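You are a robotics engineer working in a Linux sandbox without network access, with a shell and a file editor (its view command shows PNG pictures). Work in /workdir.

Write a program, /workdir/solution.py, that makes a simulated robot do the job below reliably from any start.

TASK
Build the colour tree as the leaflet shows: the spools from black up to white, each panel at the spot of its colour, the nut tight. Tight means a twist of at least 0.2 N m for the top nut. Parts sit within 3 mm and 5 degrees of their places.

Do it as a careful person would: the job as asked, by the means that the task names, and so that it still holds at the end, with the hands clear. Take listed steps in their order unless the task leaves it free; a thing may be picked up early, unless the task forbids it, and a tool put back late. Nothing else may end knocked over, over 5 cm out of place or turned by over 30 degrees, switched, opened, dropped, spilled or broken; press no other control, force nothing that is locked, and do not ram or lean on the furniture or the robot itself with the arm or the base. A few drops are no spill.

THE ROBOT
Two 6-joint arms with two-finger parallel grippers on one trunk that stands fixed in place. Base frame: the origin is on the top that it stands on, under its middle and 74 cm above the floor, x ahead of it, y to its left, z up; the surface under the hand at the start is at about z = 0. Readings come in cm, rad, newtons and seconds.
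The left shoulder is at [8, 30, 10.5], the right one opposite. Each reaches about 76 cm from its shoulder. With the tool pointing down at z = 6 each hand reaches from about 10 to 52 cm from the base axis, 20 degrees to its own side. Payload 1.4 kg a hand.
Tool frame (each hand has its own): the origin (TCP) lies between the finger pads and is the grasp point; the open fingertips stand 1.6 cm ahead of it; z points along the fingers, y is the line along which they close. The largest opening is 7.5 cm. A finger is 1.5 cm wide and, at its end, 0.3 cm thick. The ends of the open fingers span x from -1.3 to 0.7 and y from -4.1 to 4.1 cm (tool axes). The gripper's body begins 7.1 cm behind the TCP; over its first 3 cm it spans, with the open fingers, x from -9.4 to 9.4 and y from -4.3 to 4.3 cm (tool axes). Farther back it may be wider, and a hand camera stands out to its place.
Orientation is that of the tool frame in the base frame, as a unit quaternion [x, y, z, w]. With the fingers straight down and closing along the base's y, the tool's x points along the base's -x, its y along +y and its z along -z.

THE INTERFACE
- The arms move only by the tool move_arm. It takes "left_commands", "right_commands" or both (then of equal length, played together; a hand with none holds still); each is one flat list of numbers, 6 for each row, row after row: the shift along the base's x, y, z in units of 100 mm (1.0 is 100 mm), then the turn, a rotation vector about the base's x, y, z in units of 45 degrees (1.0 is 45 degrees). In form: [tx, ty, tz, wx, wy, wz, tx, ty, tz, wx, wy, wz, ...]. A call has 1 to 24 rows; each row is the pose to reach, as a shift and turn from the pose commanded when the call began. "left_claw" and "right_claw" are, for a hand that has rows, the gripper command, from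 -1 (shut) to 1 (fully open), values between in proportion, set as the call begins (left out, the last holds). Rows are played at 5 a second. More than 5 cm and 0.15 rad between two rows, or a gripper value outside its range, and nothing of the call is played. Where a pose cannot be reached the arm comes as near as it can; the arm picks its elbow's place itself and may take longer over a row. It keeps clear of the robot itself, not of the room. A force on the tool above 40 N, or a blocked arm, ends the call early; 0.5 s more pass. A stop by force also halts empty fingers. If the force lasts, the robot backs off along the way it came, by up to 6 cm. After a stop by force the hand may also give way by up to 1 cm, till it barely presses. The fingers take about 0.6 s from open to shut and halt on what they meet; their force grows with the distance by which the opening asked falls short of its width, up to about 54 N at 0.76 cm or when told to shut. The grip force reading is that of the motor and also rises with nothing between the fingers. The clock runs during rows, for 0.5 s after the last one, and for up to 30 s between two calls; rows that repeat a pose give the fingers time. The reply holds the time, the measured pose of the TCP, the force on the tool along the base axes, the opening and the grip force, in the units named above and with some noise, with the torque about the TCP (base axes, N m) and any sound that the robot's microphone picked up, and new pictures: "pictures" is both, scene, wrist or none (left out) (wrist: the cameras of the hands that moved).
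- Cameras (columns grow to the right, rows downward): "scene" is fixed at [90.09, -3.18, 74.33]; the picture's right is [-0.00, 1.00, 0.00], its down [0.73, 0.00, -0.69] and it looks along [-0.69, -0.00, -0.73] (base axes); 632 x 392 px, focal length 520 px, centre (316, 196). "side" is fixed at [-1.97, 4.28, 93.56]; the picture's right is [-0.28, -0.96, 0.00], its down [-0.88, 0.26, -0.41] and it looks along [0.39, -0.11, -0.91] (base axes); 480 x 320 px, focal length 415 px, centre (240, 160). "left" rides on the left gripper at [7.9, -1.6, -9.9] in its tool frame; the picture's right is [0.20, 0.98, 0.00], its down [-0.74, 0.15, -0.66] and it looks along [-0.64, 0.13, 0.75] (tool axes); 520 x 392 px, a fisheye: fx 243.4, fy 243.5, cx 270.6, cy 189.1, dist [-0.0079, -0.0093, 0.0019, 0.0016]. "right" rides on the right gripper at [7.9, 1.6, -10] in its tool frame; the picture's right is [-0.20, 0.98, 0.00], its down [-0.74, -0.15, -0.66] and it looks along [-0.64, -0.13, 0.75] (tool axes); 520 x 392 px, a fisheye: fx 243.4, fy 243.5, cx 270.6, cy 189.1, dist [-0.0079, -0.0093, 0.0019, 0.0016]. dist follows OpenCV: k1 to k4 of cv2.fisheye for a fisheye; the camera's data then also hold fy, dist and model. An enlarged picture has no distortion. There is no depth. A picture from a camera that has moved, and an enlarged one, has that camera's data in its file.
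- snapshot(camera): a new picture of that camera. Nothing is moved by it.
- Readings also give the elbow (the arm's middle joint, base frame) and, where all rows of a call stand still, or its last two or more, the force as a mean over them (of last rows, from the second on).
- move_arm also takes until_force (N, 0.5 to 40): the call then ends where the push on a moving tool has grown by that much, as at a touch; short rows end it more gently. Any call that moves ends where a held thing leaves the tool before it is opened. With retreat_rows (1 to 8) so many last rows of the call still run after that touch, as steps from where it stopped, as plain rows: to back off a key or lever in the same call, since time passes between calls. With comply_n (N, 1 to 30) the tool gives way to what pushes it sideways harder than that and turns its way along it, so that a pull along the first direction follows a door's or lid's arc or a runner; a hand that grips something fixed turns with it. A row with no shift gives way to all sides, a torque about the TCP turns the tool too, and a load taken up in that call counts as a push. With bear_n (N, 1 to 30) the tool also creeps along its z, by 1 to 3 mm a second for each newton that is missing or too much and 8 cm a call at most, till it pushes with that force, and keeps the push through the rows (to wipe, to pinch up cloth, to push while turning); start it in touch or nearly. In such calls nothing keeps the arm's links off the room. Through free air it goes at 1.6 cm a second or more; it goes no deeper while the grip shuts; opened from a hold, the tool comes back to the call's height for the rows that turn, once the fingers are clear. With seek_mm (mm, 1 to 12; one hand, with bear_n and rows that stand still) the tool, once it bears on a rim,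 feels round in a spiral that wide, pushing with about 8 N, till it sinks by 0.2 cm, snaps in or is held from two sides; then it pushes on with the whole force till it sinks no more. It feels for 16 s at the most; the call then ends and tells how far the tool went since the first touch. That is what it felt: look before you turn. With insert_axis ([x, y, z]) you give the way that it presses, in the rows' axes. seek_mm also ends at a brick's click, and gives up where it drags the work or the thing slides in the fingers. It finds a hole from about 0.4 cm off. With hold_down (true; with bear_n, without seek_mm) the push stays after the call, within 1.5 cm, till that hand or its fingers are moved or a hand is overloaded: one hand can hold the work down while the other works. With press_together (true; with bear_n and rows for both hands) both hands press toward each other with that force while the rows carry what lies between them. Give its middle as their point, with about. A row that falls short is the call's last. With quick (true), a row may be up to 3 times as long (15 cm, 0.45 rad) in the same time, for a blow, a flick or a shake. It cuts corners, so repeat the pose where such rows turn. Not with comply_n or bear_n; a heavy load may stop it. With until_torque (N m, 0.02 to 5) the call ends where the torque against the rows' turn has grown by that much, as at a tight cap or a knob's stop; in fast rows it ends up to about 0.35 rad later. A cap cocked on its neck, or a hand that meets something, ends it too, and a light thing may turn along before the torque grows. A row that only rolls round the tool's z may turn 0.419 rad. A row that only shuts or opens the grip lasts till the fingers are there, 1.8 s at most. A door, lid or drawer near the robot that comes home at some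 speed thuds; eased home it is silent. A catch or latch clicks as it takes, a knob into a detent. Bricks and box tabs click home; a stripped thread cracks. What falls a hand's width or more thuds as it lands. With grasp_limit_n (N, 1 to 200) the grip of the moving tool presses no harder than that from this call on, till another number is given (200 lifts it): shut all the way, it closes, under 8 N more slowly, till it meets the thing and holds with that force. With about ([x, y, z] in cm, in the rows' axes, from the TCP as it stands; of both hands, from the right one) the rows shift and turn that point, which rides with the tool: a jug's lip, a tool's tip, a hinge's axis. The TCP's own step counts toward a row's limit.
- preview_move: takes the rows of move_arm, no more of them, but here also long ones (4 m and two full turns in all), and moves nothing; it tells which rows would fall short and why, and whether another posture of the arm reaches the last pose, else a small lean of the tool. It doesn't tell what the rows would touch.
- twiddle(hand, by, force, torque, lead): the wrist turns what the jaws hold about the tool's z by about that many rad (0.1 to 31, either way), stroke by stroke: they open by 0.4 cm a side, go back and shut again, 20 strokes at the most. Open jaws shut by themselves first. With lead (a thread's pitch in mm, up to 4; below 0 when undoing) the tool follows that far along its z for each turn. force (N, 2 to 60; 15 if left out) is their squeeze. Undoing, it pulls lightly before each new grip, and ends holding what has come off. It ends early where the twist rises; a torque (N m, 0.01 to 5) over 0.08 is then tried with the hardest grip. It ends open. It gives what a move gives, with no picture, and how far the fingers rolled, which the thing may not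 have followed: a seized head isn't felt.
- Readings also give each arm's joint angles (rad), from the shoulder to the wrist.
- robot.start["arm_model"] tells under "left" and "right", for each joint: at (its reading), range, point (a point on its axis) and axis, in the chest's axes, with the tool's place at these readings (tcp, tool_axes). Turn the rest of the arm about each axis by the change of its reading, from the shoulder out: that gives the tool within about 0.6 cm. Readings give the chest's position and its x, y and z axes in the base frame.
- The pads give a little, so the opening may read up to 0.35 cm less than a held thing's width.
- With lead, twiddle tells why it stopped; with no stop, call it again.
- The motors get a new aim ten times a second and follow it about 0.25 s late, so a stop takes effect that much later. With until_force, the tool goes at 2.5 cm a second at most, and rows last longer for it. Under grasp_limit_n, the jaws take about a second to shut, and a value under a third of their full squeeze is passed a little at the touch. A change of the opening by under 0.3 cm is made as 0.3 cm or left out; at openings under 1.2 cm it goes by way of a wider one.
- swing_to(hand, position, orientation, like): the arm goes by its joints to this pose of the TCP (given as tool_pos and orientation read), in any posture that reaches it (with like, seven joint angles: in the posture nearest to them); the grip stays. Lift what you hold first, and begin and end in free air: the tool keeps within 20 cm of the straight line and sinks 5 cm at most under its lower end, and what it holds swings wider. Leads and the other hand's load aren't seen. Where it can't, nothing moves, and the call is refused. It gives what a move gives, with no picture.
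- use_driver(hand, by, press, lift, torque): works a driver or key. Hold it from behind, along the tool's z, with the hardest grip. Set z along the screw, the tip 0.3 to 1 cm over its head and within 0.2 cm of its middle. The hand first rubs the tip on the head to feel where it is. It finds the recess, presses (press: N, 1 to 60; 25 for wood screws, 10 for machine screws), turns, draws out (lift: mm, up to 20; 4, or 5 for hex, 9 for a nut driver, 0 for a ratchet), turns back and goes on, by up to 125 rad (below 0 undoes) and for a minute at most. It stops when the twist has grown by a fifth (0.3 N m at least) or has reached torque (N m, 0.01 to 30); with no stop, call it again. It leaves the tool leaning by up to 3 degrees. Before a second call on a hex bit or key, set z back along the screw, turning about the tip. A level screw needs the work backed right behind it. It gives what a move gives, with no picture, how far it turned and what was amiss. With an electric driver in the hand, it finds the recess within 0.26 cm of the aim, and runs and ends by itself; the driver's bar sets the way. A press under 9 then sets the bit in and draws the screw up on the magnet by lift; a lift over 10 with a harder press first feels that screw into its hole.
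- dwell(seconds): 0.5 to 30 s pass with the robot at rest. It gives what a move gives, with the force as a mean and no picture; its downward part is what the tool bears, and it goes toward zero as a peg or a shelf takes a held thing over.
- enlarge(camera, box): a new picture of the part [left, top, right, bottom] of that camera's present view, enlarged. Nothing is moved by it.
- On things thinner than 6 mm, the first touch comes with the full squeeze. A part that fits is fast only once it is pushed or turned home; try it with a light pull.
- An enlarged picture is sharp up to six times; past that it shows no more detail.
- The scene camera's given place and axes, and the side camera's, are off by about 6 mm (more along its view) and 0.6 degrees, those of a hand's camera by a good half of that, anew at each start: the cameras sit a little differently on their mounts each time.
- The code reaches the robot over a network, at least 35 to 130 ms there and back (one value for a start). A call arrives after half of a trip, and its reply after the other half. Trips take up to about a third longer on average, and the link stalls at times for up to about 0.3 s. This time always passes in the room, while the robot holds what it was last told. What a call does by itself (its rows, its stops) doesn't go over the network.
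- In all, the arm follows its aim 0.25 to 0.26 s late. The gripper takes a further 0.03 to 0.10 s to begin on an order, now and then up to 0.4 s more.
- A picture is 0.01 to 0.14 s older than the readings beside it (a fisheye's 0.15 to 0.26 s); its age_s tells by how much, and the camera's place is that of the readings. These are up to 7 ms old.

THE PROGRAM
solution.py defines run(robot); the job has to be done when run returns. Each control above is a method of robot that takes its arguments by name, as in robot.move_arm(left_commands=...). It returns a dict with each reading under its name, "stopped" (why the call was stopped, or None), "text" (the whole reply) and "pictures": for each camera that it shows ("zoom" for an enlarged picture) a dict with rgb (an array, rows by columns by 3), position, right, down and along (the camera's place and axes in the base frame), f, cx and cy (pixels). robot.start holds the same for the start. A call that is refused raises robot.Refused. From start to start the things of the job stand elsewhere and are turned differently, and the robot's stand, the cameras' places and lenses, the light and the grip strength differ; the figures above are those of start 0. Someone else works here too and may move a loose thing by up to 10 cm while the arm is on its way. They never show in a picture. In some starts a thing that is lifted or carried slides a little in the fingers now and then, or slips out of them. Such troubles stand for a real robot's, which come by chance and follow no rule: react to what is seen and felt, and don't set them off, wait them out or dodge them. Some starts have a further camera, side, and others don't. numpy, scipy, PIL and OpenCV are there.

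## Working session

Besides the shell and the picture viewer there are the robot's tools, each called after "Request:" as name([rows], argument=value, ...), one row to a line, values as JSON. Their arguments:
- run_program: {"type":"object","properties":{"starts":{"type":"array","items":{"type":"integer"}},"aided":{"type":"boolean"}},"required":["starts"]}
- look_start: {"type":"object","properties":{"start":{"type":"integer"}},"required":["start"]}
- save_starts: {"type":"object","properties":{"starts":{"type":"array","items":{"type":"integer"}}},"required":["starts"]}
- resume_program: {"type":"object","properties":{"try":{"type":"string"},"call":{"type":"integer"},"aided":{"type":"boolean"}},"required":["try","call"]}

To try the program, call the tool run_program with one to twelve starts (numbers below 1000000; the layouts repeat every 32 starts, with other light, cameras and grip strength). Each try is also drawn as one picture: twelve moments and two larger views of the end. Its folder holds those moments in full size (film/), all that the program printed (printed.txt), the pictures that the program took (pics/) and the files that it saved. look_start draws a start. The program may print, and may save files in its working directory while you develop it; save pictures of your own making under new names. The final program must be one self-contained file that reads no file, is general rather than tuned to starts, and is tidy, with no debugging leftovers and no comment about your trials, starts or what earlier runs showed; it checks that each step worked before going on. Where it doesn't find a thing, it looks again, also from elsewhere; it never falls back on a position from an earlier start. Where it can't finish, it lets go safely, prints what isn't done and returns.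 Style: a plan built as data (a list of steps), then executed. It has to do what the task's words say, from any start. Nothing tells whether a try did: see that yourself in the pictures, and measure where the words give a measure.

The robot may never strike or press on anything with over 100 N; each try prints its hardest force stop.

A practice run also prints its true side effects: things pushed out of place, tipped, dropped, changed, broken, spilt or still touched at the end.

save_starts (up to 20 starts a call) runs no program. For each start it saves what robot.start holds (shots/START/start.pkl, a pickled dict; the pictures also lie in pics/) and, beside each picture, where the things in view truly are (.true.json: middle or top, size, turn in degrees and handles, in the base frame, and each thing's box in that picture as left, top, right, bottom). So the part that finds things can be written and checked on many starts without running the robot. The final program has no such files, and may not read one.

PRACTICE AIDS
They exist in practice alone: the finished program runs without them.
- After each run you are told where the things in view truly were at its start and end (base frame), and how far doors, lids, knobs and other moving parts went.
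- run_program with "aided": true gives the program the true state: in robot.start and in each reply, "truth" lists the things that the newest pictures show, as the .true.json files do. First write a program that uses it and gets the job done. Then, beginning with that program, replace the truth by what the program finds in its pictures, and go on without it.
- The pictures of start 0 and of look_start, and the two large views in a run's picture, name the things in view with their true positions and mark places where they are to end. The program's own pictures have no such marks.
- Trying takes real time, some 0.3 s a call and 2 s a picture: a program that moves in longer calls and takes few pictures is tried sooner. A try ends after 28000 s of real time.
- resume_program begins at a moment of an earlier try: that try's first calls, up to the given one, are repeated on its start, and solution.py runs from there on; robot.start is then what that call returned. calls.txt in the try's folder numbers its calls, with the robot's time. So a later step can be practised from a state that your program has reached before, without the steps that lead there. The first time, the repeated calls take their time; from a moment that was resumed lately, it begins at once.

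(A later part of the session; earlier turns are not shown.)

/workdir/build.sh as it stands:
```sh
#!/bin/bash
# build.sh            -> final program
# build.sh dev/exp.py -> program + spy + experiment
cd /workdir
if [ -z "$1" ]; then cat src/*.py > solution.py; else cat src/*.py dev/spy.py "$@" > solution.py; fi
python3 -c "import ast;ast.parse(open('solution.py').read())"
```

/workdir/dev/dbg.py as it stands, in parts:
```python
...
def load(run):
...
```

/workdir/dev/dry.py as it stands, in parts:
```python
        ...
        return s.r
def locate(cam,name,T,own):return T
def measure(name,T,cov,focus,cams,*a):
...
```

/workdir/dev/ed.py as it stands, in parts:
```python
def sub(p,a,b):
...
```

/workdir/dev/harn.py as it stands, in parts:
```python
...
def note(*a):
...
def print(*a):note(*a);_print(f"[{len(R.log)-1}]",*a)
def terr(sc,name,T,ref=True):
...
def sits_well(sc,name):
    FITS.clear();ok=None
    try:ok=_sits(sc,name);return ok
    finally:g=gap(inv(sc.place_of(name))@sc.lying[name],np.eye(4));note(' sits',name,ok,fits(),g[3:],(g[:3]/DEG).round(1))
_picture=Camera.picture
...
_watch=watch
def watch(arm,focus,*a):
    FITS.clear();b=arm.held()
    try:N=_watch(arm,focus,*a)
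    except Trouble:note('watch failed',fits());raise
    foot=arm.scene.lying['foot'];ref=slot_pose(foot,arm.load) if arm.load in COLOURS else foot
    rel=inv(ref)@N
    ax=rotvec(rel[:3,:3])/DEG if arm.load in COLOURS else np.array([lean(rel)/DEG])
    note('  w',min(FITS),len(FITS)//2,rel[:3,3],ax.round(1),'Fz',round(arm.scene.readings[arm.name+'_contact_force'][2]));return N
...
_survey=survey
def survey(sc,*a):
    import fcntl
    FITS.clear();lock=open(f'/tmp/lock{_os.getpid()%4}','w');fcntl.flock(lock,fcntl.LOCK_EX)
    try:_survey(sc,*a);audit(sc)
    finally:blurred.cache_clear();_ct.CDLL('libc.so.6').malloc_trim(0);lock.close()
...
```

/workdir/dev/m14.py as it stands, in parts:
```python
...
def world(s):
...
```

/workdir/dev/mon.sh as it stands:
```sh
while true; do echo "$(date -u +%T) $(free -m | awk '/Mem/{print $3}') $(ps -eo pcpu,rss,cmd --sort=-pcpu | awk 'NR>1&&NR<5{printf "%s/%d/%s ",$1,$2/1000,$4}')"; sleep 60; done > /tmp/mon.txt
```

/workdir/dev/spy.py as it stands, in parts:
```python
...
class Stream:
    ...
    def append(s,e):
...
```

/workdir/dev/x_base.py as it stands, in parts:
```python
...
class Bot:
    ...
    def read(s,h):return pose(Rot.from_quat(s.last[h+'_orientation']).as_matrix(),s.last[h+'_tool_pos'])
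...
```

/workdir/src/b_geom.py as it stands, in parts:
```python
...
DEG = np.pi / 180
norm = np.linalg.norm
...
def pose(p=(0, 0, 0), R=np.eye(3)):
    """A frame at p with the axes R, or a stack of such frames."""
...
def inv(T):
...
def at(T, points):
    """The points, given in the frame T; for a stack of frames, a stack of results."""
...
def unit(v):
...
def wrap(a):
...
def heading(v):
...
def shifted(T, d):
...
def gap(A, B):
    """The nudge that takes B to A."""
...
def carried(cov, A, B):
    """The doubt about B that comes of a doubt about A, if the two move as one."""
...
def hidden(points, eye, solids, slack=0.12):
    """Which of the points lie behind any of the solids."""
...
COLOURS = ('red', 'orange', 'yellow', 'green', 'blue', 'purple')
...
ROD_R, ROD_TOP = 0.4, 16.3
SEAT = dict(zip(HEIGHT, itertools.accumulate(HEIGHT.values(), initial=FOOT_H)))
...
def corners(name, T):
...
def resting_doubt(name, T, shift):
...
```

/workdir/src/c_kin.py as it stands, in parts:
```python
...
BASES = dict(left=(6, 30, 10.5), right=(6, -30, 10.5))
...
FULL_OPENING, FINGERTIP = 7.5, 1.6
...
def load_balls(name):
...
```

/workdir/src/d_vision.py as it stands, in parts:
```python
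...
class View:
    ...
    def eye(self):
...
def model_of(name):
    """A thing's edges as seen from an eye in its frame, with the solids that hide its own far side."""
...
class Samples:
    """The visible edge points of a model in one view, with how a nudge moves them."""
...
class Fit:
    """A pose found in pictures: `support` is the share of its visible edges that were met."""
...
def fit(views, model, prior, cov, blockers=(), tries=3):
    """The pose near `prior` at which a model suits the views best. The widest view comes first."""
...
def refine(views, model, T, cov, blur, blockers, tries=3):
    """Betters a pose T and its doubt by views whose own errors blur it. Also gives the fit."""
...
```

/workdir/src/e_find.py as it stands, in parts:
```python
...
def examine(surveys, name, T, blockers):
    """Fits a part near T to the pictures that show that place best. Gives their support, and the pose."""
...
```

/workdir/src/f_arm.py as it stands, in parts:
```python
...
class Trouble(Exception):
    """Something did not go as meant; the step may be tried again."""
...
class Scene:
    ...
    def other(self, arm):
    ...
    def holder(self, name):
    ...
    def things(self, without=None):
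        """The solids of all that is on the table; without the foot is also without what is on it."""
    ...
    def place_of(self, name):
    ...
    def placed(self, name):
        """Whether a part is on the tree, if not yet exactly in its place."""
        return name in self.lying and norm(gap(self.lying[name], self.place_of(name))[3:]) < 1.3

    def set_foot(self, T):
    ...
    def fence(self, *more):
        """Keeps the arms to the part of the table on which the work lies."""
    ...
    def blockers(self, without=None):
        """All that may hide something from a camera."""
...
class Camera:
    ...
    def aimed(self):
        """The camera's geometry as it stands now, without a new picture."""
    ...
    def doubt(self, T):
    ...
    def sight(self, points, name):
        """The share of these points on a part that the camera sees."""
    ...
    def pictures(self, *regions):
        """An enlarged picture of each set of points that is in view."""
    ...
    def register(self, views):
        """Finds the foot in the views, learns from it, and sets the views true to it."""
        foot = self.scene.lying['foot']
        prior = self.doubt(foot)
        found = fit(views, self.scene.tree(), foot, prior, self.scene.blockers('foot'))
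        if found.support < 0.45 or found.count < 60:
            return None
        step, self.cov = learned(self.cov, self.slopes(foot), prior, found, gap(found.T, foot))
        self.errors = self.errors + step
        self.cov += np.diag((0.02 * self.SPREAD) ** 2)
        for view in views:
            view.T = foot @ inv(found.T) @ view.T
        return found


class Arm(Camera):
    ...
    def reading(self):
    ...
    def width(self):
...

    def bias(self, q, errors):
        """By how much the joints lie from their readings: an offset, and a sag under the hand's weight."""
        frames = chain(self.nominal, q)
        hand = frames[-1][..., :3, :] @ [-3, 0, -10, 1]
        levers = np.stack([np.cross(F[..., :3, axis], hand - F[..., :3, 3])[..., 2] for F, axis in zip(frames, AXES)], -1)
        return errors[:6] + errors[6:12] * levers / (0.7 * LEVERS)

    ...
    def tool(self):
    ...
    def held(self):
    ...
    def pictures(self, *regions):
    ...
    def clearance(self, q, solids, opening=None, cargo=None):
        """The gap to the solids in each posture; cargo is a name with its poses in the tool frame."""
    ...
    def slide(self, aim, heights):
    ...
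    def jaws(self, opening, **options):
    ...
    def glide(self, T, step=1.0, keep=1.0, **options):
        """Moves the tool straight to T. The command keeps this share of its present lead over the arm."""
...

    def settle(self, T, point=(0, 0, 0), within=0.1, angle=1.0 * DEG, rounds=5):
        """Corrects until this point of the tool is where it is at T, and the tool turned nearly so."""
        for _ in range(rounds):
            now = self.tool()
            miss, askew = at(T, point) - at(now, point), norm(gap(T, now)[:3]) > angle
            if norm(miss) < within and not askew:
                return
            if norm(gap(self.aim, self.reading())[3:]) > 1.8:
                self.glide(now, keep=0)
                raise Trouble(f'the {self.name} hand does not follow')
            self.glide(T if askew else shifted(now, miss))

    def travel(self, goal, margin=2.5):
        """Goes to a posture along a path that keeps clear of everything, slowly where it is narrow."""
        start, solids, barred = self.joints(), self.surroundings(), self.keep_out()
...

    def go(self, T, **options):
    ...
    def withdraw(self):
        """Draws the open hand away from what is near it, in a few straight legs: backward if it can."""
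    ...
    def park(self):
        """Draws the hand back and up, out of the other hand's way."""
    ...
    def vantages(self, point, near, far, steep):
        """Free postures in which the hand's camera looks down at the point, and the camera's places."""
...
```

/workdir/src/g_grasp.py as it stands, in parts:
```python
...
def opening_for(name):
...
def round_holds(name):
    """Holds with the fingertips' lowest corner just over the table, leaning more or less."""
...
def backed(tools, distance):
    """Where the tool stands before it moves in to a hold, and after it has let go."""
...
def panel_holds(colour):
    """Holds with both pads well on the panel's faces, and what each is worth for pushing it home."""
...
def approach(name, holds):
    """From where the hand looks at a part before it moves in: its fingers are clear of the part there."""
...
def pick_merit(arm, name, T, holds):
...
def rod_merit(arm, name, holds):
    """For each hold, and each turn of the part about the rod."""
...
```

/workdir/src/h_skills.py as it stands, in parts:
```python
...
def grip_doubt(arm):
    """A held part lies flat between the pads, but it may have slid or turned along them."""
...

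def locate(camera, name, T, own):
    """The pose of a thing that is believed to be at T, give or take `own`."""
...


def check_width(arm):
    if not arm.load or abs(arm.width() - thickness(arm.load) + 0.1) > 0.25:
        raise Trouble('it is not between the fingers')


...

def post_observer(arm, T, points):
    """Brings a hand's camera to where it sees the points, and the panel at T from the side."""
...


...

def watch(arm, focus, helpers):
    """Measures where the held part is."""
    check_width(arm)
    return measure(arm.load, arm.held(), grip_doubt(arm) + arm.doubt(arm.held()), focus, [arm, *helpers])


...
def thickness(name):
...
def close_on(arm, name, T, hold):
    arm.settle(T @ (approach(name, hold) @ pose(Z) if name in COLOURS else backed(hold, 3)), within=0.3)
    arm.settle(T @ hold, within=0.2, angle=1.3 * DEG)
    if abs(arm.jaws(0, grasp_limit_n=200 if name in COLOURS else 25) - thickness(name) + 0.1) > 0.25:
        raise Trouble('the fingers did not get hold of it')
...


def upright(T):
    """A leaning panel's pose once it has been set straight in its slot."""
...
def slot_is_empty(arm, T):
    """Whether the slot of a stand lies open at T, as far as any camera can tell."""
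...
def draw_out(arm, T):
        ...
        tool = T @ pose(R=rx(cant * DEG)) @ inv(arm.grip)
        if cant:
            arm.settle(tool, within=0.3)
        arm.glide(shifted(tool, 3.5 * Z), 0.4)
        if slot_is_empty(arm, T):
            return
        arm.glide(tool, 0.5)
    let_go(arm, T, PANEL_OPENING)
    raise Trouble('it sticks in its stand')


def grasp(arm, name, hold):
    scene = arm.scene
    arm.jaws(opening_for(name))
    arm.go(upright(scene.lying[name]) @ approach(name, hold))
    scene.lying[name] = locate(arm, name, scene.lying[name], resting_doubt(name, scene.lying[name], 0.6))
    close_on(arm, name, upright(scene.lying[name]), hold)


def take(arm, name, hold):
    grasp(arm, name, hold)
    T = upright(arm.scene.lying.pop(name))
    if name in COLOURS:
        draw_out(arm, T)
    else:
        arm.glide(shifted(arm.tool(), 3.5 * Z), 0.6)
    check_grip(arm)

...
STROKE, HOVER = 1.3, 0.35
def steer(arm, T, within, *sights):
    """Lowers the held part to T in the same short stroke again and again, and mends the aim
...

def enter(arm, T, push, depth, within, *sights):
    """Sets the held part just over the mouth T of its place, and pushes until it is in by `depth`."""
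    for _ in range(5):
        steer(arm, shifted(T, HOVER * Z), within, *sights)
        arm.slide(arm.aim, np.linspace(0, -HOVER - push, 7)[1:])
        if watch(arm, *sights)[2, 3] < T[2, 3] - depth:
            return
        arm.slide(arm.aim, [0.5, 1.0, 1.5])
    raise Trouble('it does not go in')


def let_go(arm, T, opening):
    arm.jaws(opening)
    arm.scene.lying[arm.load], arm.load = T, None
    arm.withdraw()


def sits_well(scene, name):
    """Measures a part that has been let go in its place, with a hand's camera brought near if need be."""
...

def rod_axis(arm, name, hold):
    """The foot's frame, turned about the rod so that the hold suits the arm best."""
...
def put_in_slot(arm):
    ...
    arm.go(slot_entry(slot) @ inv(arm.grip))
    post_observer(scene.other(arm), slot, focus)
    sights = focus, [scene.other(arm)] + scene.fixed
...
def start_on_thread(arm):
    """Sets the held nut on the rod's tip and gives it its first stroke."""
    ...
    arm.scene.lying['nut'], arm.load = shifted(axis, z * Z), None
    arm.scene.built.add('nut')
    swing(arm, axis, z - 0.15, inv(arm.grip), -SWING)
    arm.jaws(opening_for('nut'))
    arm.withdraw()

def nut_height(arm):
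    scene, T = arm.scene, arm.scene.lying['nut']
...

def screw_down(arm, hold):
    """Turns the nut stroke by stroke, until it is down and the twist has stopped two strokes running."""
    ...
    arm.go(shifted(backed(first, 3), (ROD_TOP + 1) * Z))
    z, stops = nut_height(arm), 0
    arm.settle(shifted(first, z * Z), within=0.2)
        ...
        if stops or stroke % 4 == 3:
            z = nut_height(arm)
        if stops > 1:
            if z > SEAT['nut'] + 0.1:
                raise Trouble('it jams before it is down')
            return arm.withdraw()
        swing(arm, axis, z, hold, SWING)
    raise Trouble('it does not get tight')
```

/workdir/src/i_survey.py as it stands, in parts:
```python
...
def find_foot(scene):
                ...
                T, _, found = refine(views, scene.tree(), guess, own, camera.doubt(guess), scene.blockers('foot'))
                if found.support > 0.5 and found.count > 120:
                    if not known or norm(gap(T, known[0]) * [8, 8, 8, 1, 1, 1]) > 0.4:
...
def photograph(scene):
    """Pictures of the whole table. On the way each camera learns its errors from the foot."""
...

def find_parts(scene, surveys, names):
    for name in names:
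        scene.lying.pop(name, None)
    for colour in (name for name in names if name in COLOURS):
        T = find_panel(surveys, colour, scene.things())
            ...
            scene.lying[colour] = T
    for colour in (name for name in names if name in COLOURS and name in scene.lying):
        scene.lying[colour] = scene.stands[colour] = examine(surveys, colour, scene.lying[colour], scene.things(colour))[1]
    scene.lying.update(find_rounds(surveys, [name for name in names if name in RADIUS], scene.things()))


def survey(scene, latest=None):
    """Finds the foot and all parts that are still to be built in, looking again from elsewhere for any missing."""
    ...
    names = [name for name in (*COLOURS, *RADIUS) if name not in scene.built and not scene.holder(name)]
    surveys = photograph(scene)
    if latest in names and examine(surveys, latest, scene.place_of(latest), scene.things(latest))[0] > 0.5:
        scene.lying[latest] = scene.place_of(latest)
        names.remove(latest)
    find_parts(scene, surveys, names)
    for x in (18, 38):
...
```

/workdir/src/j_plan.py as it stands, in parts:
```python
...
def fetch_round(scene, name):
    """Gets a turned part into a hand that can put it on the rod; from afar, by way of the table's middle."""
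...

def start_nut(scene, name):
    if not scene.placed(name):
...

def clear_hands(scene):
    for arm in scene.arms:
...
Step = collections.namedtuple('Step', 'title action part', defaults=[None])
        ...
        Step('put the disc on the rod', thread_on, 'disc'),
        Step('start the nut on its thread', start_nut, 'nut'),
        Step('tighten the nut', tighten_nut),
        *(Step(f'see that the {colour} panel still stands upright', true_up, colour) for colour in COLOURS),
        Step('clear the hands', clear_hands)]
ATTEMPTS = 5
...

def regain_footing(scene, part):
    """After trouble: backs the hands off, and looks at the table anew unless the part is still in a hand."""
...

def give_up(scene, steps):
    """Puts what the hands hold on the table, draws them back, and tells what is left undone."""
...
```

```bash
cd /workdir && cp -r src /tmp/src_034
python3 - <<'E'
exec(open('dev/ed.py').read())
# --- vision: fusion of several cameras
with open('src/d_vision.py','a') as f:f.write('''

def agree(sightings, model, T, cov, blockers):
    """Betters a pose by several cameras' (views, blur), beginning with the one that sees most of it.
    If one of them then disagrees, the others get to begin. Gives a Fit with the support of them all."""
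    sightings = sorted(sightings, key=lambda s: -sum(len(Samples(view, model, T, blockers).uv) for view in s[0]))
    results = [Fit(T, cov)]
    for first in range(len(sightings)):
        best, fits = (T, cov), []
        for views, blur in sightings[first:] + sightings[:first]:
            *best, found = refine(views, model, *best, blur, blockers)
            fits.append(found)
        results.append(Fit(*best, sum(f.support * f.count for f in fits), sum(f.count for f in fits)))
        if all(f.good or f.count < 80 for f in fits):
            break
    return max(results, key=lambda f: f.support * f.count)
''')
# --- arm
sub('src/f_arm.py','''        """Whether a part is on the tree, if not yet exactly in its place."""
        return name in self.lying and norm(gap(self.lying[name], self.place_of(name))[3:]) < 1.3
''','''        """Whether a part was left at its place on the tree, though it may not sit well there."""
        return name in self.lying and norm(gap(self.lying[name], self.place_of(name))[3:5]) < 1.3
''')
sub('src/f_arm.py','if found.support < 0.45 or found.count < 60:','if found.support < 0.36 or found.count < 60:')
sub('src/f_arm.py','''    def bias(self, q, errors):''','''    def strained(self):
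        """Whether the hand bears on something."""
        force = self.scene.readings[self.name + '_contact_force']
        return norm(force) > 14 or norm(gap(self.aim, self.reading())[3:]) > 1.8

    def bias(self, q, errors):''')
s=open('src/f_arm.py').read()
a=s.index('    def settle(');b=s.index('    def travel(')
s=s[:a]+'''    def settle(self, T, within, angle=1.0 * DEG):
        """Corrects until the tool is at T, or until it meets something just short of it."""
        for _ in range(5):
            now = self.tool()
            miss, askew = gap(T, now)[3:], norm(gap(T, now)[:3]) > angle
            if norm(miss) < within and not askew:
                return
            self.glide(T if askew else shifted(now, miss))
            if self.strained():
                self.glide(self.tool(), keep=0.4)
                if norm(gap(T, self.tool())[3:]) > 0.8:
                    raise Trouble(f'something is in the way of the {self.name} hand')
                return

'''+s[b:]
open('src/f_arm.py','w').write(s)

s=open('src/h_skills.py').read()
a=s.index('def locate(');b=s.index('def check_width(')
s=s[:a]+'''def look(cameras, name, T, own):
    """The fit of a part that is believed to be at T, give or take `own`, by the cameras that have it in sight."""
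    points = corners(name, T)
    sightings = [(camera.pictures(points), camera.doubt(T)) for camera in cameras if camera.sight(points, name) > 0.4]
    return agree(sightings, model_of(name), T, own, cameras[0].scene.blockers(name))


def locate(arm, name, T, own):
    """The pose of a part as a hand near it has it. The hand sees a panel edge-on, so other cameras help."""
    if name in COLOURS:
        helped = look(arm.scene.fixed, name, T, own)
        T, own = helped.T, helped.cov
    found = fit(arm.pictures(corners(name, T)), model_of(name), T, arm.doubt(T) + own, arm.scene.blockers(name))
    if not found.good:
        raise Trouble('it is not where it was')
    return found.T


'''+s[b:]
a=s.index('def post_observer(');b=s.index('def watch(')
s=s[:a]+'''def post_observer(arm, name, T, points, novelty=0.0):
    """Brings a hand's camera to where it sees these points of a part at T, and a panel from the side."""
    q, eyes = arm.vantages(points.mean(0), 20, 55, 0.35)
    solids = arm.scene.things(name) + arm.scene.other(arm).solids(name)
    way = at(inv(T), eyes)
    worth = np.abs(unit(way)[:, 1]).clip(0, 0.6) - 0.01 * norm(way, axis=1)
    worth += novelty * norm(eyes - arm.aimed().eye, axis=1).clip(0, 20)
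    seen = np.array([1 - hidden(points, eye, solids).mean() for eye in eyes])
    if seen.any():
        arm.travel(q[np.argmax(seen + worth)], margin=3.5)


def measure(name, T, cov, focus, cameras):
    """Where a part near T is against the foot, by each of the cameras that sees the focus points."""
    scene, sightings = cameras[0].scene, []
    foot = scene.lying['foot']
    for camera in cameras:
        if camera is scene.holder(name) or camera.sight(focus, name) > 0.3:
            regions = [np.r_[corners(name, T), corners('foot', foot)], corners(name, T)]
            views = camera.pictures(*regions, *[focus] * (not np.array_equal(focus, regions[1])))
            anchor = views and camera.register(views)
            if anchor:
                sightings.append((views, carried(anchor.cov, foot, T) + doubt(T, 0.02, 0.1 * DEG)))
    found = agree(sightings, model_of(name), T, cov, scene.blockers(name))
    if not found.good:
        raise Trouble('the cameras do not see it where it should be')
    return found.T


'''+s[b:]
open('src/h_skills.py','w').write(s)
sub('src/h_skills.py','''    return measure(arm.load, arm.held(), grip_doubt(arm) + arm.doubt(arm.held()), focus, [arm, *helpers])
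''','''    T = measure(arm.load, arm.held(), grip_doubt(arm) + arm.doubt(arm.held()), focus, [arm, *helpers])
    arm.grip = inv(arm.tool()) @ T
    return T
''')
sub('src/h_skills.py','''    arm.settle(T @ (approach(name, hold) @ pose(Z) if name in COLOURS else backed(hold, 3)), within=0.3)
    arm.settle(T @ hold, within=0.2, angle=1.3 * DEG)
''','''    arm.settle(T @ (approach(name, hold) @ pose(Z) if name in COLOURS else backed(hold, 3)), 0.3)
    arm.settle(T @ hold, 0.2, 1.3 * DEG)
''')
sub('src/h_skills.py','''        if cant:
            arm.settle(tool, within=0.3)
        arm.glide(shifted(tool, 3.5 * Z), 0.4)
        if slot_is_empty(arm, T):
            return
        arm.glide(tool, 0.5)
''','''        arm.glide(shifted(tool, 0.3 * Z))
        arm.glide(shifted(tool, 3.5 * Z), 0.4)
        if slot_is_empty(arm, T):
            return
        arm.glide(shifted(tool, 0.6 * Z), 0.4)
        if arm.strained():
            return arm.glide(shifted(tool, 3.5 * Z))
''')
s=open('src/h_skills.py').read()
a=s.index('def grasp(');b=s.index('def take(')
s=s[:a]+'''def grasp(arm, name, hold):
    scene, T = arm.scene, arm.scene.lying[name]
    own = resting_doubt(name, T, 0.6)
    arm.jaws(opening_for(name))
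    if name in COLOURS:
        post_observer(arm, name, T, corners(name, T))
        found = look([arm], name, T, resting_doubt(name, T, 1.2))
        if found.count > 80 and (not found.good or norm(gap(found.T, T)[3:]) > 2):
            raise Trouble('it is not where it was')
        T, own = found.T, found.cov + doubt(T, 0.2, 0.3 * DEG)
    arm.go(upright(T) @ approach(name, hold))
    scene.lying[name] = locate(arm, name, T, own)
    close_on(arm, name, upright(scene.lying[name]), hold)


'''+s[b:]
a=s.index('def enter(');b=s.index('def let_go(')
s=s[:a]+'''def enter(arm, T, push, depth, within, *sights):
    """Sets the held part just over the mouth T of its place, and pushes until it is in by `depth`.
    If it lands beside the mouth, the next push begins farther to the other side."""
    aim = shifted(T, HOVER * Z)
    for _ in range(5):
        steer(arm, aim, within, *sights)
        arm.slide(arm.aim, np.linspace(0, -HOVER - push, 7)[1:])
        miss = gap(T, watch(arm, *sights))[3:]
        if miss[2] > depth:
            return
        arm.slide(arm.aim, [0.5, 1.0, 1.5])
        aim = shifted(aim, (0.7 * miss * (1, 1, 0)).clip(-0.08, 0.08))
    raise Trouble('it does not go in')


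'''+s[b:]
a=s.index('def sits_well(');b=s.index('def rod_axis(')
s=s[:a]+'''def inspect(scene, name, T, play):
    """Measures a part that has been let go on the tree, with a hand's camera brought near if need be."""
    points, side = corners(name, T), int(T[1, 3] < scene.lying['foot'][1, 3] + 0.01)
    scene.built.discard(name)
    for observer in (None, scene.arms[side], scene.arms[1 - side]):
        if observer:
            scene.other(observer).park()
            post_observer(observer, name, T, points, novelty=0.02)
        with contextlib.suppress(Trouble):
            if observer or max(arm.sight(points, name) for arm in scene.arms) > 0.5:
                scene.lying[name] = measure(name, T, play, points, scene.arms + scene.fixed)
                return scene.lying[name]
    raise Trouble('it is not to be seen in its place')


def sits_well(scene, name):
    place = scene.place_of(name)
    play = doubt(place, [0.05, 0.05, 0.3], np.radians([2, 1, 0.6] if name in COLOURS else 0.3), axes=place[:3, :3])
    T = inspect(scene, name, place, play)
    well = norm((corners(name, T) - corners(name, place)).mean(0)) < 0.2 and norm(gap(T, place)[:3]) < 3 * DEG
    if well:
        scene.built.add(name)
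    return well


'''+s[b:]
s=s.replace("post_observer(scene.other(arm), slot, focus)","post_observer(scene.other(arm), name, slot, focus)")
s=s.replace("within=0.2","0.2")
a=s.index('def nut_height(');b=s.index('def screw_down(')
s=s[:a]+'''def nut_height(arm, z):
    """The height of the nut on its thread, which is thought to be z."""
    scene = arm.scene
    T = shifted(scene.lying['foot'], z * Z)
    scene.built.discard('nut')
    scene.lying['nut'] = measure('nut', T, doubt(T, [0.03, 0.03, 0.3], 0.3 * DEG), corners('nut', T), [arm, *scene.fixed])
    return scene.lying['nut'][2, 3] - scene.lying['foot'][2, 3]


'''+s[b:]
s=s.replace("    arm.scene.built.add('nut')\n","")
s=s.replace("z, stops = nut_height(arm), 0","z, stops = nut_height(arm, np.clip(arm.scene.lying['nut'][2, 3], SEAT['nut'], ROD_TOP)), 0")
s=s.replace("            z = nut_height(arm)\n","            z = nut_height(arm, z)\n")
s=s.replace("            return arm.withdraw()\n","            arm.scene.built.add('nut')\n            return arm.withdraw()\n")
open('src/h_skills.py','w').write(s)
E
grep -n "def nut_height" -A45 src/h_skills.py | head -60; cat dev/ed.py
```

```text
338:def nut_height(arm, z):
339-    """The height of the nut on its thread, which is thought to be z."""
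340-    scene = arm.scene
341-    T = shifted(scene.lying['foot'], z * Z)
342-    scene.built.discard('nut')
343-    scene.lying['nut'] = measure('nut', T, doubt(T, [0.03, 0.03, 0.3], 0.3 * DEG), corners('nut', T), [arm, *scene.fixed])
344-    return scene.lying['nut'][2, 3] - scene.lying['foot'][2, 3]
345-
346-
347-def screw_down(arm, hold):
348-    """Turns the nut stroke by stroke, until it is down and the twist has stopped two strokes running."""
349-    axis, opening = rod_axis(arm, 'nut', hold), opening_for('nut')
350-    first = axis @ pose(R=rz(SWING)) @ hold
351-    arm.jaws(opening)
352-    arm.go(shifted(backed(first, 3), (ROD_TOP + 1) * Z))
353-    z, stops = nut_height(arm, np.clip(arm.scene.lying['nut'][2, 3], SEAT['nut'], ROD_TOP)), 0
354-    arm.settle(shifted(first, z * Z), 0.2)
355-    for stroke in range(45):
356-        if abs(arm.jaws(0, grasp_limit_n=NUT_GRIP) - thickness('nut') + 0.15) > 0.3:
357-            raise Trouble('the fingers did not get hold of it')
358-        try:
359-            swing(arm, axis, z - 0.1, hold, -SWING, until_torque=TWIST)
360-            stops, z = 0, z - PITCH * SWING / np.pi
361-        except Stopped:
362-            stops += 1
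363-        arm.jaws(opening)
364-        if stops or stroke % 4 == 3:
365-            z = nut_height(arm, z)
366-        if stops > 1:
367-            if z > SEAT['nut'] + 0.1:
368-                raise Trouble('it jams before it is down')
369-            arm.scene.built.add('nut')
370-            return arm.withdraw()
371-        swing(arm, axis, z, hold, SWING)
372-    raise Trouble('it does not get tight')
def sub(p,a,b):
    p='/workdir/'+(p if '/' in p else 'src/'+p);s=open(p).read();assert s.count(a)==1,(p,a,s.count(a));open(p,'w').write(s.replace(a,b))
def app(p,b):
    open('/workdir/src/'+p,'a').write(b)
```

```bash
cd /workdir && export OMP_NUM_THREADS=1 OPENBLAS_NUM_THREADS=1 && python3 - <<'E'
exec(open('/workdir/dev/lib.py').read())
for d in sorted(glob.glob('runs/034*')):
    F=[];L=[]
    with open(d+'/log.pkl','rb') as f:
      while 1:
        try:n,k,r=pickle.load(f)
        except Exception:break
        if n=='move_arm' and isinstance(r,dict):
            for s in BASES:
                if s+'_commands' in k and r[s+'_gripper_force']<3 and r[s+'_tool_pos'][2]>5:F.append(norm(r[s+'_contact_force']))
    print(d[-2:],len(F),np.percentile(F,[50,90,99,100]).round(1))
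E
cat > /tmp/p.py <<'E'
exec(open('dev/ed.py').read())
sub('i_survey.py',"if found.support > 0.5 and found.count > 120:","if found.support > (0.4 if known else 0.5) and found.count > 120:")
sub('i_survey.py','''    for colour in (name for name in names if name in COLOURS and name in scene.lying):
        scene.lying[colour] = scene.stands[colour] = examine(surveys, colour, scene.lying[colour], scene.things(colour))[1]
''','''    for colour in (name for name in names if name in COLOURS and name in scene.lying and not scene.placed(name)):
        scene.lying[colour] = scene.stands[colour] = examine(surveys, colour, scene.lying[colour], scene.things(colour))[1]
''')
sub('i_survey.py','def survey(scene, latest=None):','def survey(scene):')
sub('i_survey.py','''    surveys = photograph(scene)
    if latest in names and examine(surveys, latest, scene.place_of(latest), scene.things(latest))[0] > 0.5:
        scene.lying[latest] = scene.place_of(latest)
        names.remove(latest)
''','''    left_on_tree = {name: scene.lying[name] for name in names if scene.placed(name)}
    surveys = photograph(scene)
''')
sub('i_survey.py','''        find_parts(scene, surveys, names)
    scene.fence()
''','''        find_parts(scene, surveys, names)
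    scene.lying = left_on_tree | scene.lying
    scene.fence()
''')
s=open('src/j_plan.py').read()
a=s.index('def start_nut(');b=s.index('def clear_hands(')
s=s[:a]+'''def screw_on(scene, name):
    if not scene.placed(name):
        start_on_thread(fetch_round(scene, name))
    holds = round_holds(name)
    merits = np.array([rod_merit(arm, name, holds).max(-1) for arm in scene.arms])
    side, k = np.unravel_index(merits.argmax(), merits.shape)
    scene.arms[1 - side].park()
    screw_down(scene.arms[side], holds[k])


'''+s[b:]
s=s.replace("""        Step('start the nut on its thread', start_nut, 'nut'),
        Step('tighten the nut', tighten_nut),
""","""        Step('screw the nut on tight', screw_on, 'nut'),
""")
s=s.replace("still stands upright', true_up, colour)","still stands upright', plug_in, colour)")
a=s.index('def regain_footing(');b=s.index('def give_up(')
s=s[:a]+'''def back_off(arm):
    """Gets a hand clear after trouble. It keeps its part only if that is still in the fingers and free to lift."""
    name = arm.load
    if name:
        balls = load_balls(name)
        caught = clearance(at(arm.held(), balls[:, :3]), 0, arm.scene.things()) < -0.3
        if gripping(arm) and not caught:
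            return arm.glide(shifted(arm.tool(), 2.5 * Z), keep=0)
        arm.scene.lying[name], arm.load = arm.held(), None
    arm.jaws(min(FULL_OPENING, arm.width() + 1.5))
    arm.withdraw()


def regain_footing(scene):
    """After trouble: backs the hands off, looks at the whole table anew, and at how a part lies in a hand."""
    for arm in sorted(scene.arms, key=lambda arm: bool(arm.load)):
        with contextlib.suppress(Trouble):
            back_off(arm)
    survey(scene)
    for arm in scene.arms:
        if arm.load:
            review_grip(arm)


def carry_out(scene, step):
    for attempt in range(ATTEMPTS):
        try:
            if attempt:
                regain_footing(scene)
            if step.part is None:
                step.action(scene)
            elif step.part in scene.lying or scene.holder(step.part):
                step.action(scene, step.part)
            else:
                raise Trouble('it is not to be found')
            return True
        except (Trouble, scene.robot.Refused) as trouble:
            print(f'Trouble with "{step.title}": {trouble}')
    return False


'''+s[b:]
open('src/j_plan.py','w').write(s)
sub('h_skills.py','''def check_width(arm):
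    if not arm.load or abs(arm.width() - thickness(arm.load) + 0.1) > 0.25:
        raise Trouble('it is not between the fingers')
''','''def gripping(arm):
    return abs(arm.width() - thickness(arm.load) + 0.1) < 0.25


def check_width(arm):
    if not gripping(arm):
        raise Trouble('it is not between the fingers')
''')
sub('h_skills.py','''def measure(name, T''','''def review_grip(arm):
    """Measures with the other hand's help how a part lies in the hand, where it may have slid far."""
    other, name, T = arm.scene.other(arm), arm.load, arm.held()
    post_observer(other, name, T, corners(name, T))
    found = look([other, *arm.scene.fixed], name, T, 10 * grip_doubt(arm) + arm.doubt(T))
    other.park()
    arm.grip = inv(arm.tool()) @ locate(arm, name, found.T, found.cov)


def measure(name, T''')
E
python3 /tmp/p.py; sed -i 's/def survey(sc,\*a):/def survey(sc,*a):/' dev/harn.py; ./build.sh dev/harn.py; cat dev/m14.py | head -20
```

```text
32 403 [2.  3.8 4.9 5.3]
34 517 [1.9 3.4 4.8 6. ]
35 259 [2.1 3.9 4.9 5.1]
36 224 [1.9 3.  5.  5.8]
37 259 [1.9 3.3 4.6 5.9]
38 161 [1.8 2.9 3.7 4.4]
39 154 [1.9 3.3 4.9 5.8]
41 182 [1.7 2.9 4.3 4.9]
42 307 [1.9 3.5 4.3 4.6]
43 273 [1.8 3.  4.  4.8]
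exec(open('dev/lib.py').read())
def world(s):
    th={}
    for f in glob.glob(f'shots/{s}/pics/*.true.json'):
        for t in json.load(open(f))['things']:th[t['name']]=t
    sc=Scene(Stub(pickle.load(open(f'shots/{s}/start.pkl','rb'))));sc.lying={n:true_pose(th[l],n) for n,l in LONG.items() if l in th}
    sc.stands={c:sc.lying[c] for c in COLOURS if c in sc.lying};sc.fence();return sc
def desc(h):return f"{np.degrees(np.arctan2(h[0,2],-h[2,2])):.0f}{'+' if h[1,1]>0 else '-'}"
if __name__=='__main__':
  print({c:len(panel_holds(c)[0]) for c in COLOURS})
  for s in map(int,sys.argv[1:]):
    sc=world(s);o=[];t=time.time();foot=sc.lying['foot']
    for n in SPOOLS+('yellow','orange','red','purple','blue','green','disc','nut'):
        if n not in sc.lying:o.append(n[:3]+'?');continue
        try:
            if n in RADIUS:
                arm,h=choose_round_pick(sc,n);direct=rod_merit(arm,n,h).max()>0
                o.append(f"{arm.name[0]}{np.degrees(np.arccos(-h[2,2])):.0f}:{pick_merit(arm,n,sc.lying[n],h[None])[0]:.1f}"+(f"/{rod_merit(arm,n,h).max():.1f}" if direct else 'R'))
                sc.lying[n]=shifted(foot,SEAT[n]*Z)
            else:
```

```bash
cd /workdir && export OMP_NUM_THREADS=1 OPENBLAS_NUM_THREADS=1 && python3 - <<'E'
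exec(open('dev/ed.py').read())
sub('h_skills.py','''        arm.glide(shifted(tool, 0.3 * Z))
''','''        if cant:
            arm.settle(tool, 0.3)
''')
sub('h_skills.py','''            return arm.glide(shifted(tool, 3.5 * Z))
''','''            return arm.glide(shifted(tool, 3.5 * Z))
        arm.glide(tool)
''')
sub('f_arm.py','norm(force) > 14','norm(force) > 11')
E
./build.sh dev/harn.py; cat > dev/m30.py <<'E'
_n=__name__;__name__='x'
exec(open('/workdir/dev/m14.py').read())
for s in range(16):
    sc=world(s);o=[]
    for c in COLOURS:
        if c not in sc.lying:o.append(c[:3]+'?');continue
        T=sc.lying[c];holds=panel_holds(c)[0]
        m=np.array([pick_merit(a,c,T,holds) for a in sc.arms]);a=sc.arms[int(T[1,3]<0) if not np.isfinite(m).any() else m.max(1).argmax()]
        d=T[:3,3]-a.nominal[:3,3]
        o.append(f"{c[:3]} r{norm(d[:2]):.0f} a{wrap(heading(T[:3,0])-heading(d))/DEG:.0f} {m.max():.1f}/{np.isfinite(m).sum()}")
    print(s,sc.lying['foot'][:2,3].round(0),' | '.join(o))
E
python3 dev/m30.py
```

```text
0 [40. -3.] red r36 a4 1.5/87 | ora r38 a-19 1.5/144 | yel r37 a14 1.5/177 | gre r36 a-5 1.5/95 | blu r36 a-10 1.5/89 | pur r40 a-28 1.5/92
1 [38. 10.] red r40 a-14 1.5/162 | ora r38 a-9 1.5/138 | yel r39 a-5 1.5/175 | gre r42 a-22 1.5/213 | blu r38 a1 1.5/85 | pur r40 a-18 1.5/98
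2 [37. 19.] red r49 a46 1.5/166 | ora r36 a-27 1.5/151 | yel r39 a-29 1.5/247 | gre r45 a41 1.5/164 | blu r34 a-18 1.5/96 | pur r40 a-35 1.5/98
3 [32.  4.] red r34 a2 1.5/92 | ora r36 a-46 1.5/150 | yel r35 a13 1.5/177 | gre r34 a-8 1.5/99 | blu r32 a-39 1.5/111 | pur r41 a-52 1.5/139
4 [38.  9.] red r54 a39 1.5/152 | ora r35 a-8 1.5/139 | yel r31 a-34 1.5/262 | gre r50 a33 1.5/185 | blu r35 a-0 1.5/90 | pur r37 a-20 1.5/93
5 [34. 17.] red r43 a-3 1.5/98 | ora r40 a-58 1.5/233 | yel r43 a5 1.5/172 | gre r43 a-11 1.5/101 | blu r35 a-53 1.5/190 | pur r46 a-62 1.3/44
6 [21. -6.] red r36 a11 1.5/89 | ora r36 a28 1.5/195 | yel r38 a20 1.5/185 | gre r36 a0 1.5/95 | blu r39 a36 1.5/137 | pur r33 a18 1.5/107
7 [39. 13.] red r42 a-5 1.5/90 | ora r37 a-7 1.5/138 | yel r42 a4 1.5/158 | gre r43 a-13 1.5/183 | blu r37 a3 1.5/87 | pur r38 a-16 1.5/92
8 [ 37. -28.] red r45 a92 -inf/0 | ora r45 a11 1.5/131 | yel r51 a92 -inf/0 | gre r39 a92 -inf/0 | blu r46 a19 1.5/98 | pur r44 a3 1.5/94
9 [34.  7.] red r39 a9 1.5/88 | ora r37 a-20 1.5/142 | yel r40 a18 1.5/161 | gre r38 a0 1.5/93 | blu r36 a-11 1.5/89 | pur r40 a-29 1.5/95
10 [39. -7.] red r31 a10 1.5/78 | ora r30 a-7 1.5/130 | yel r33 a21 1.5/187 | gre r30 a-2 1.5/90 | blu r30 a5 1.5/78 | pur r31 a-19 1.5/92
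11 [31. 12.] red r40 a-2 1.5/92 | ora r37 a-38 1.5/148 | yel r40 a7 1.5/167 | gre r41 a-11 1.5/115 | blu r33 a-29 1.5/110 | pur r41 a-45 1.5/87
12 [39. 21.] red r43 a-12 1.5/101 | ora r33 a-18 1.5/146 | yel r42 a-3 1.5/174 | gre r45 a-19 1.5/160 | blu r32 a-8 1.5/78 | pur r35 a-28 1.5/103
13 [41. 24.] red r43 a-11 1.5/140 | ora r39 a-40 1.5/139 | yel r42 a-3 1.5/175 | gre r44 a-19 1.5/231 | blu r36 a-33 1.5/99 | pur r44 a-46 1.5/85
14 [36.  2.] red r34 a19 1.5/97 | ora r37 a-13 1.5/137 | yel r36 a28 1.5/188 | gre r32 a8 1.5/94 | blu r36 a-3 1.5/87 | pur r39 a-22 1.5/94
15 [33. 24.] red r44 a49 1.5/144 | ora r32 a-55 1.5/325 | yel r49 a54 1.5/260 | gre r40 a43 1.5/161 | blu r27 a-48 1.4/208 | pur r37 a-61 1.4/84
```

View /workdir/shots/8/pics/000_scene.png

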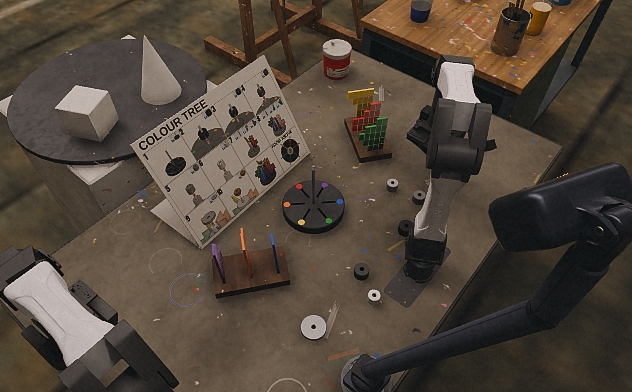

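```bash
cd /workdir && export OMP_NUM_THREADS=1 OPENBLAS_NUM_THREADS=1 && sed -i 's/^def locate(cam,name,T,own):return T/def locate(cam,name,T,own):return T\ndef look(cams,name,T,own):return Fit(T,own,90,100)/; s/if name==.nut. and .nut. in cams\[0\].scene.built:/if name=="nut" and not cams[0].scene.holder("nut"):/' dev/dry.py && python3 - <<'E'
exec(open('dev/ed.py').read())
sub('dev/harn.py',"def watch(arm,focus,*a):",'''_look=look
def look(cams,name,T,own):
    FITS.clear();f=_look(cams,name,T,own)
    if f.count:note(' look',''.join(c.name[0] for c in cams),fits(),gap(f.T,T)[3:].round(1),terr(cams[0].scene,name,f.T))
    return f
def watch(arm,focus,*a):''')
sub('dev/harn.py',"finally:g=gap(inv(sc.place_of(name))@sc.lying[name],np.eye(4))","finally:g=gap(inv(sc.place_of(name))@sc.lying[name],np.eye(4))")
E
timeout 550 python3 dev/dry.py 4 12; ./build.sh dev/harn.py; pgrep -f mon.sh
```

```text
4 bla 19 dar 18 mid 17 lig 17 whi 15 yel 48 ora 22 red 30 pur 43 blu 19 gre 24 dis 14 nut 49 red 3 ora 0 yel 2 gre 2 blu 0 pur 0 cle 1 rows 3050 cpu 43
12 bla 20 dar 21 mid 18 lig 16 whi 16 yel 54 ora 30 red 32 pur 45 blu 23 gre 41 dis 16 nut 49 red 0 ora 3 yel 1 gre 2 blu 2 pur 0 cle 1 rows 3509 cpu 25
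6096
```

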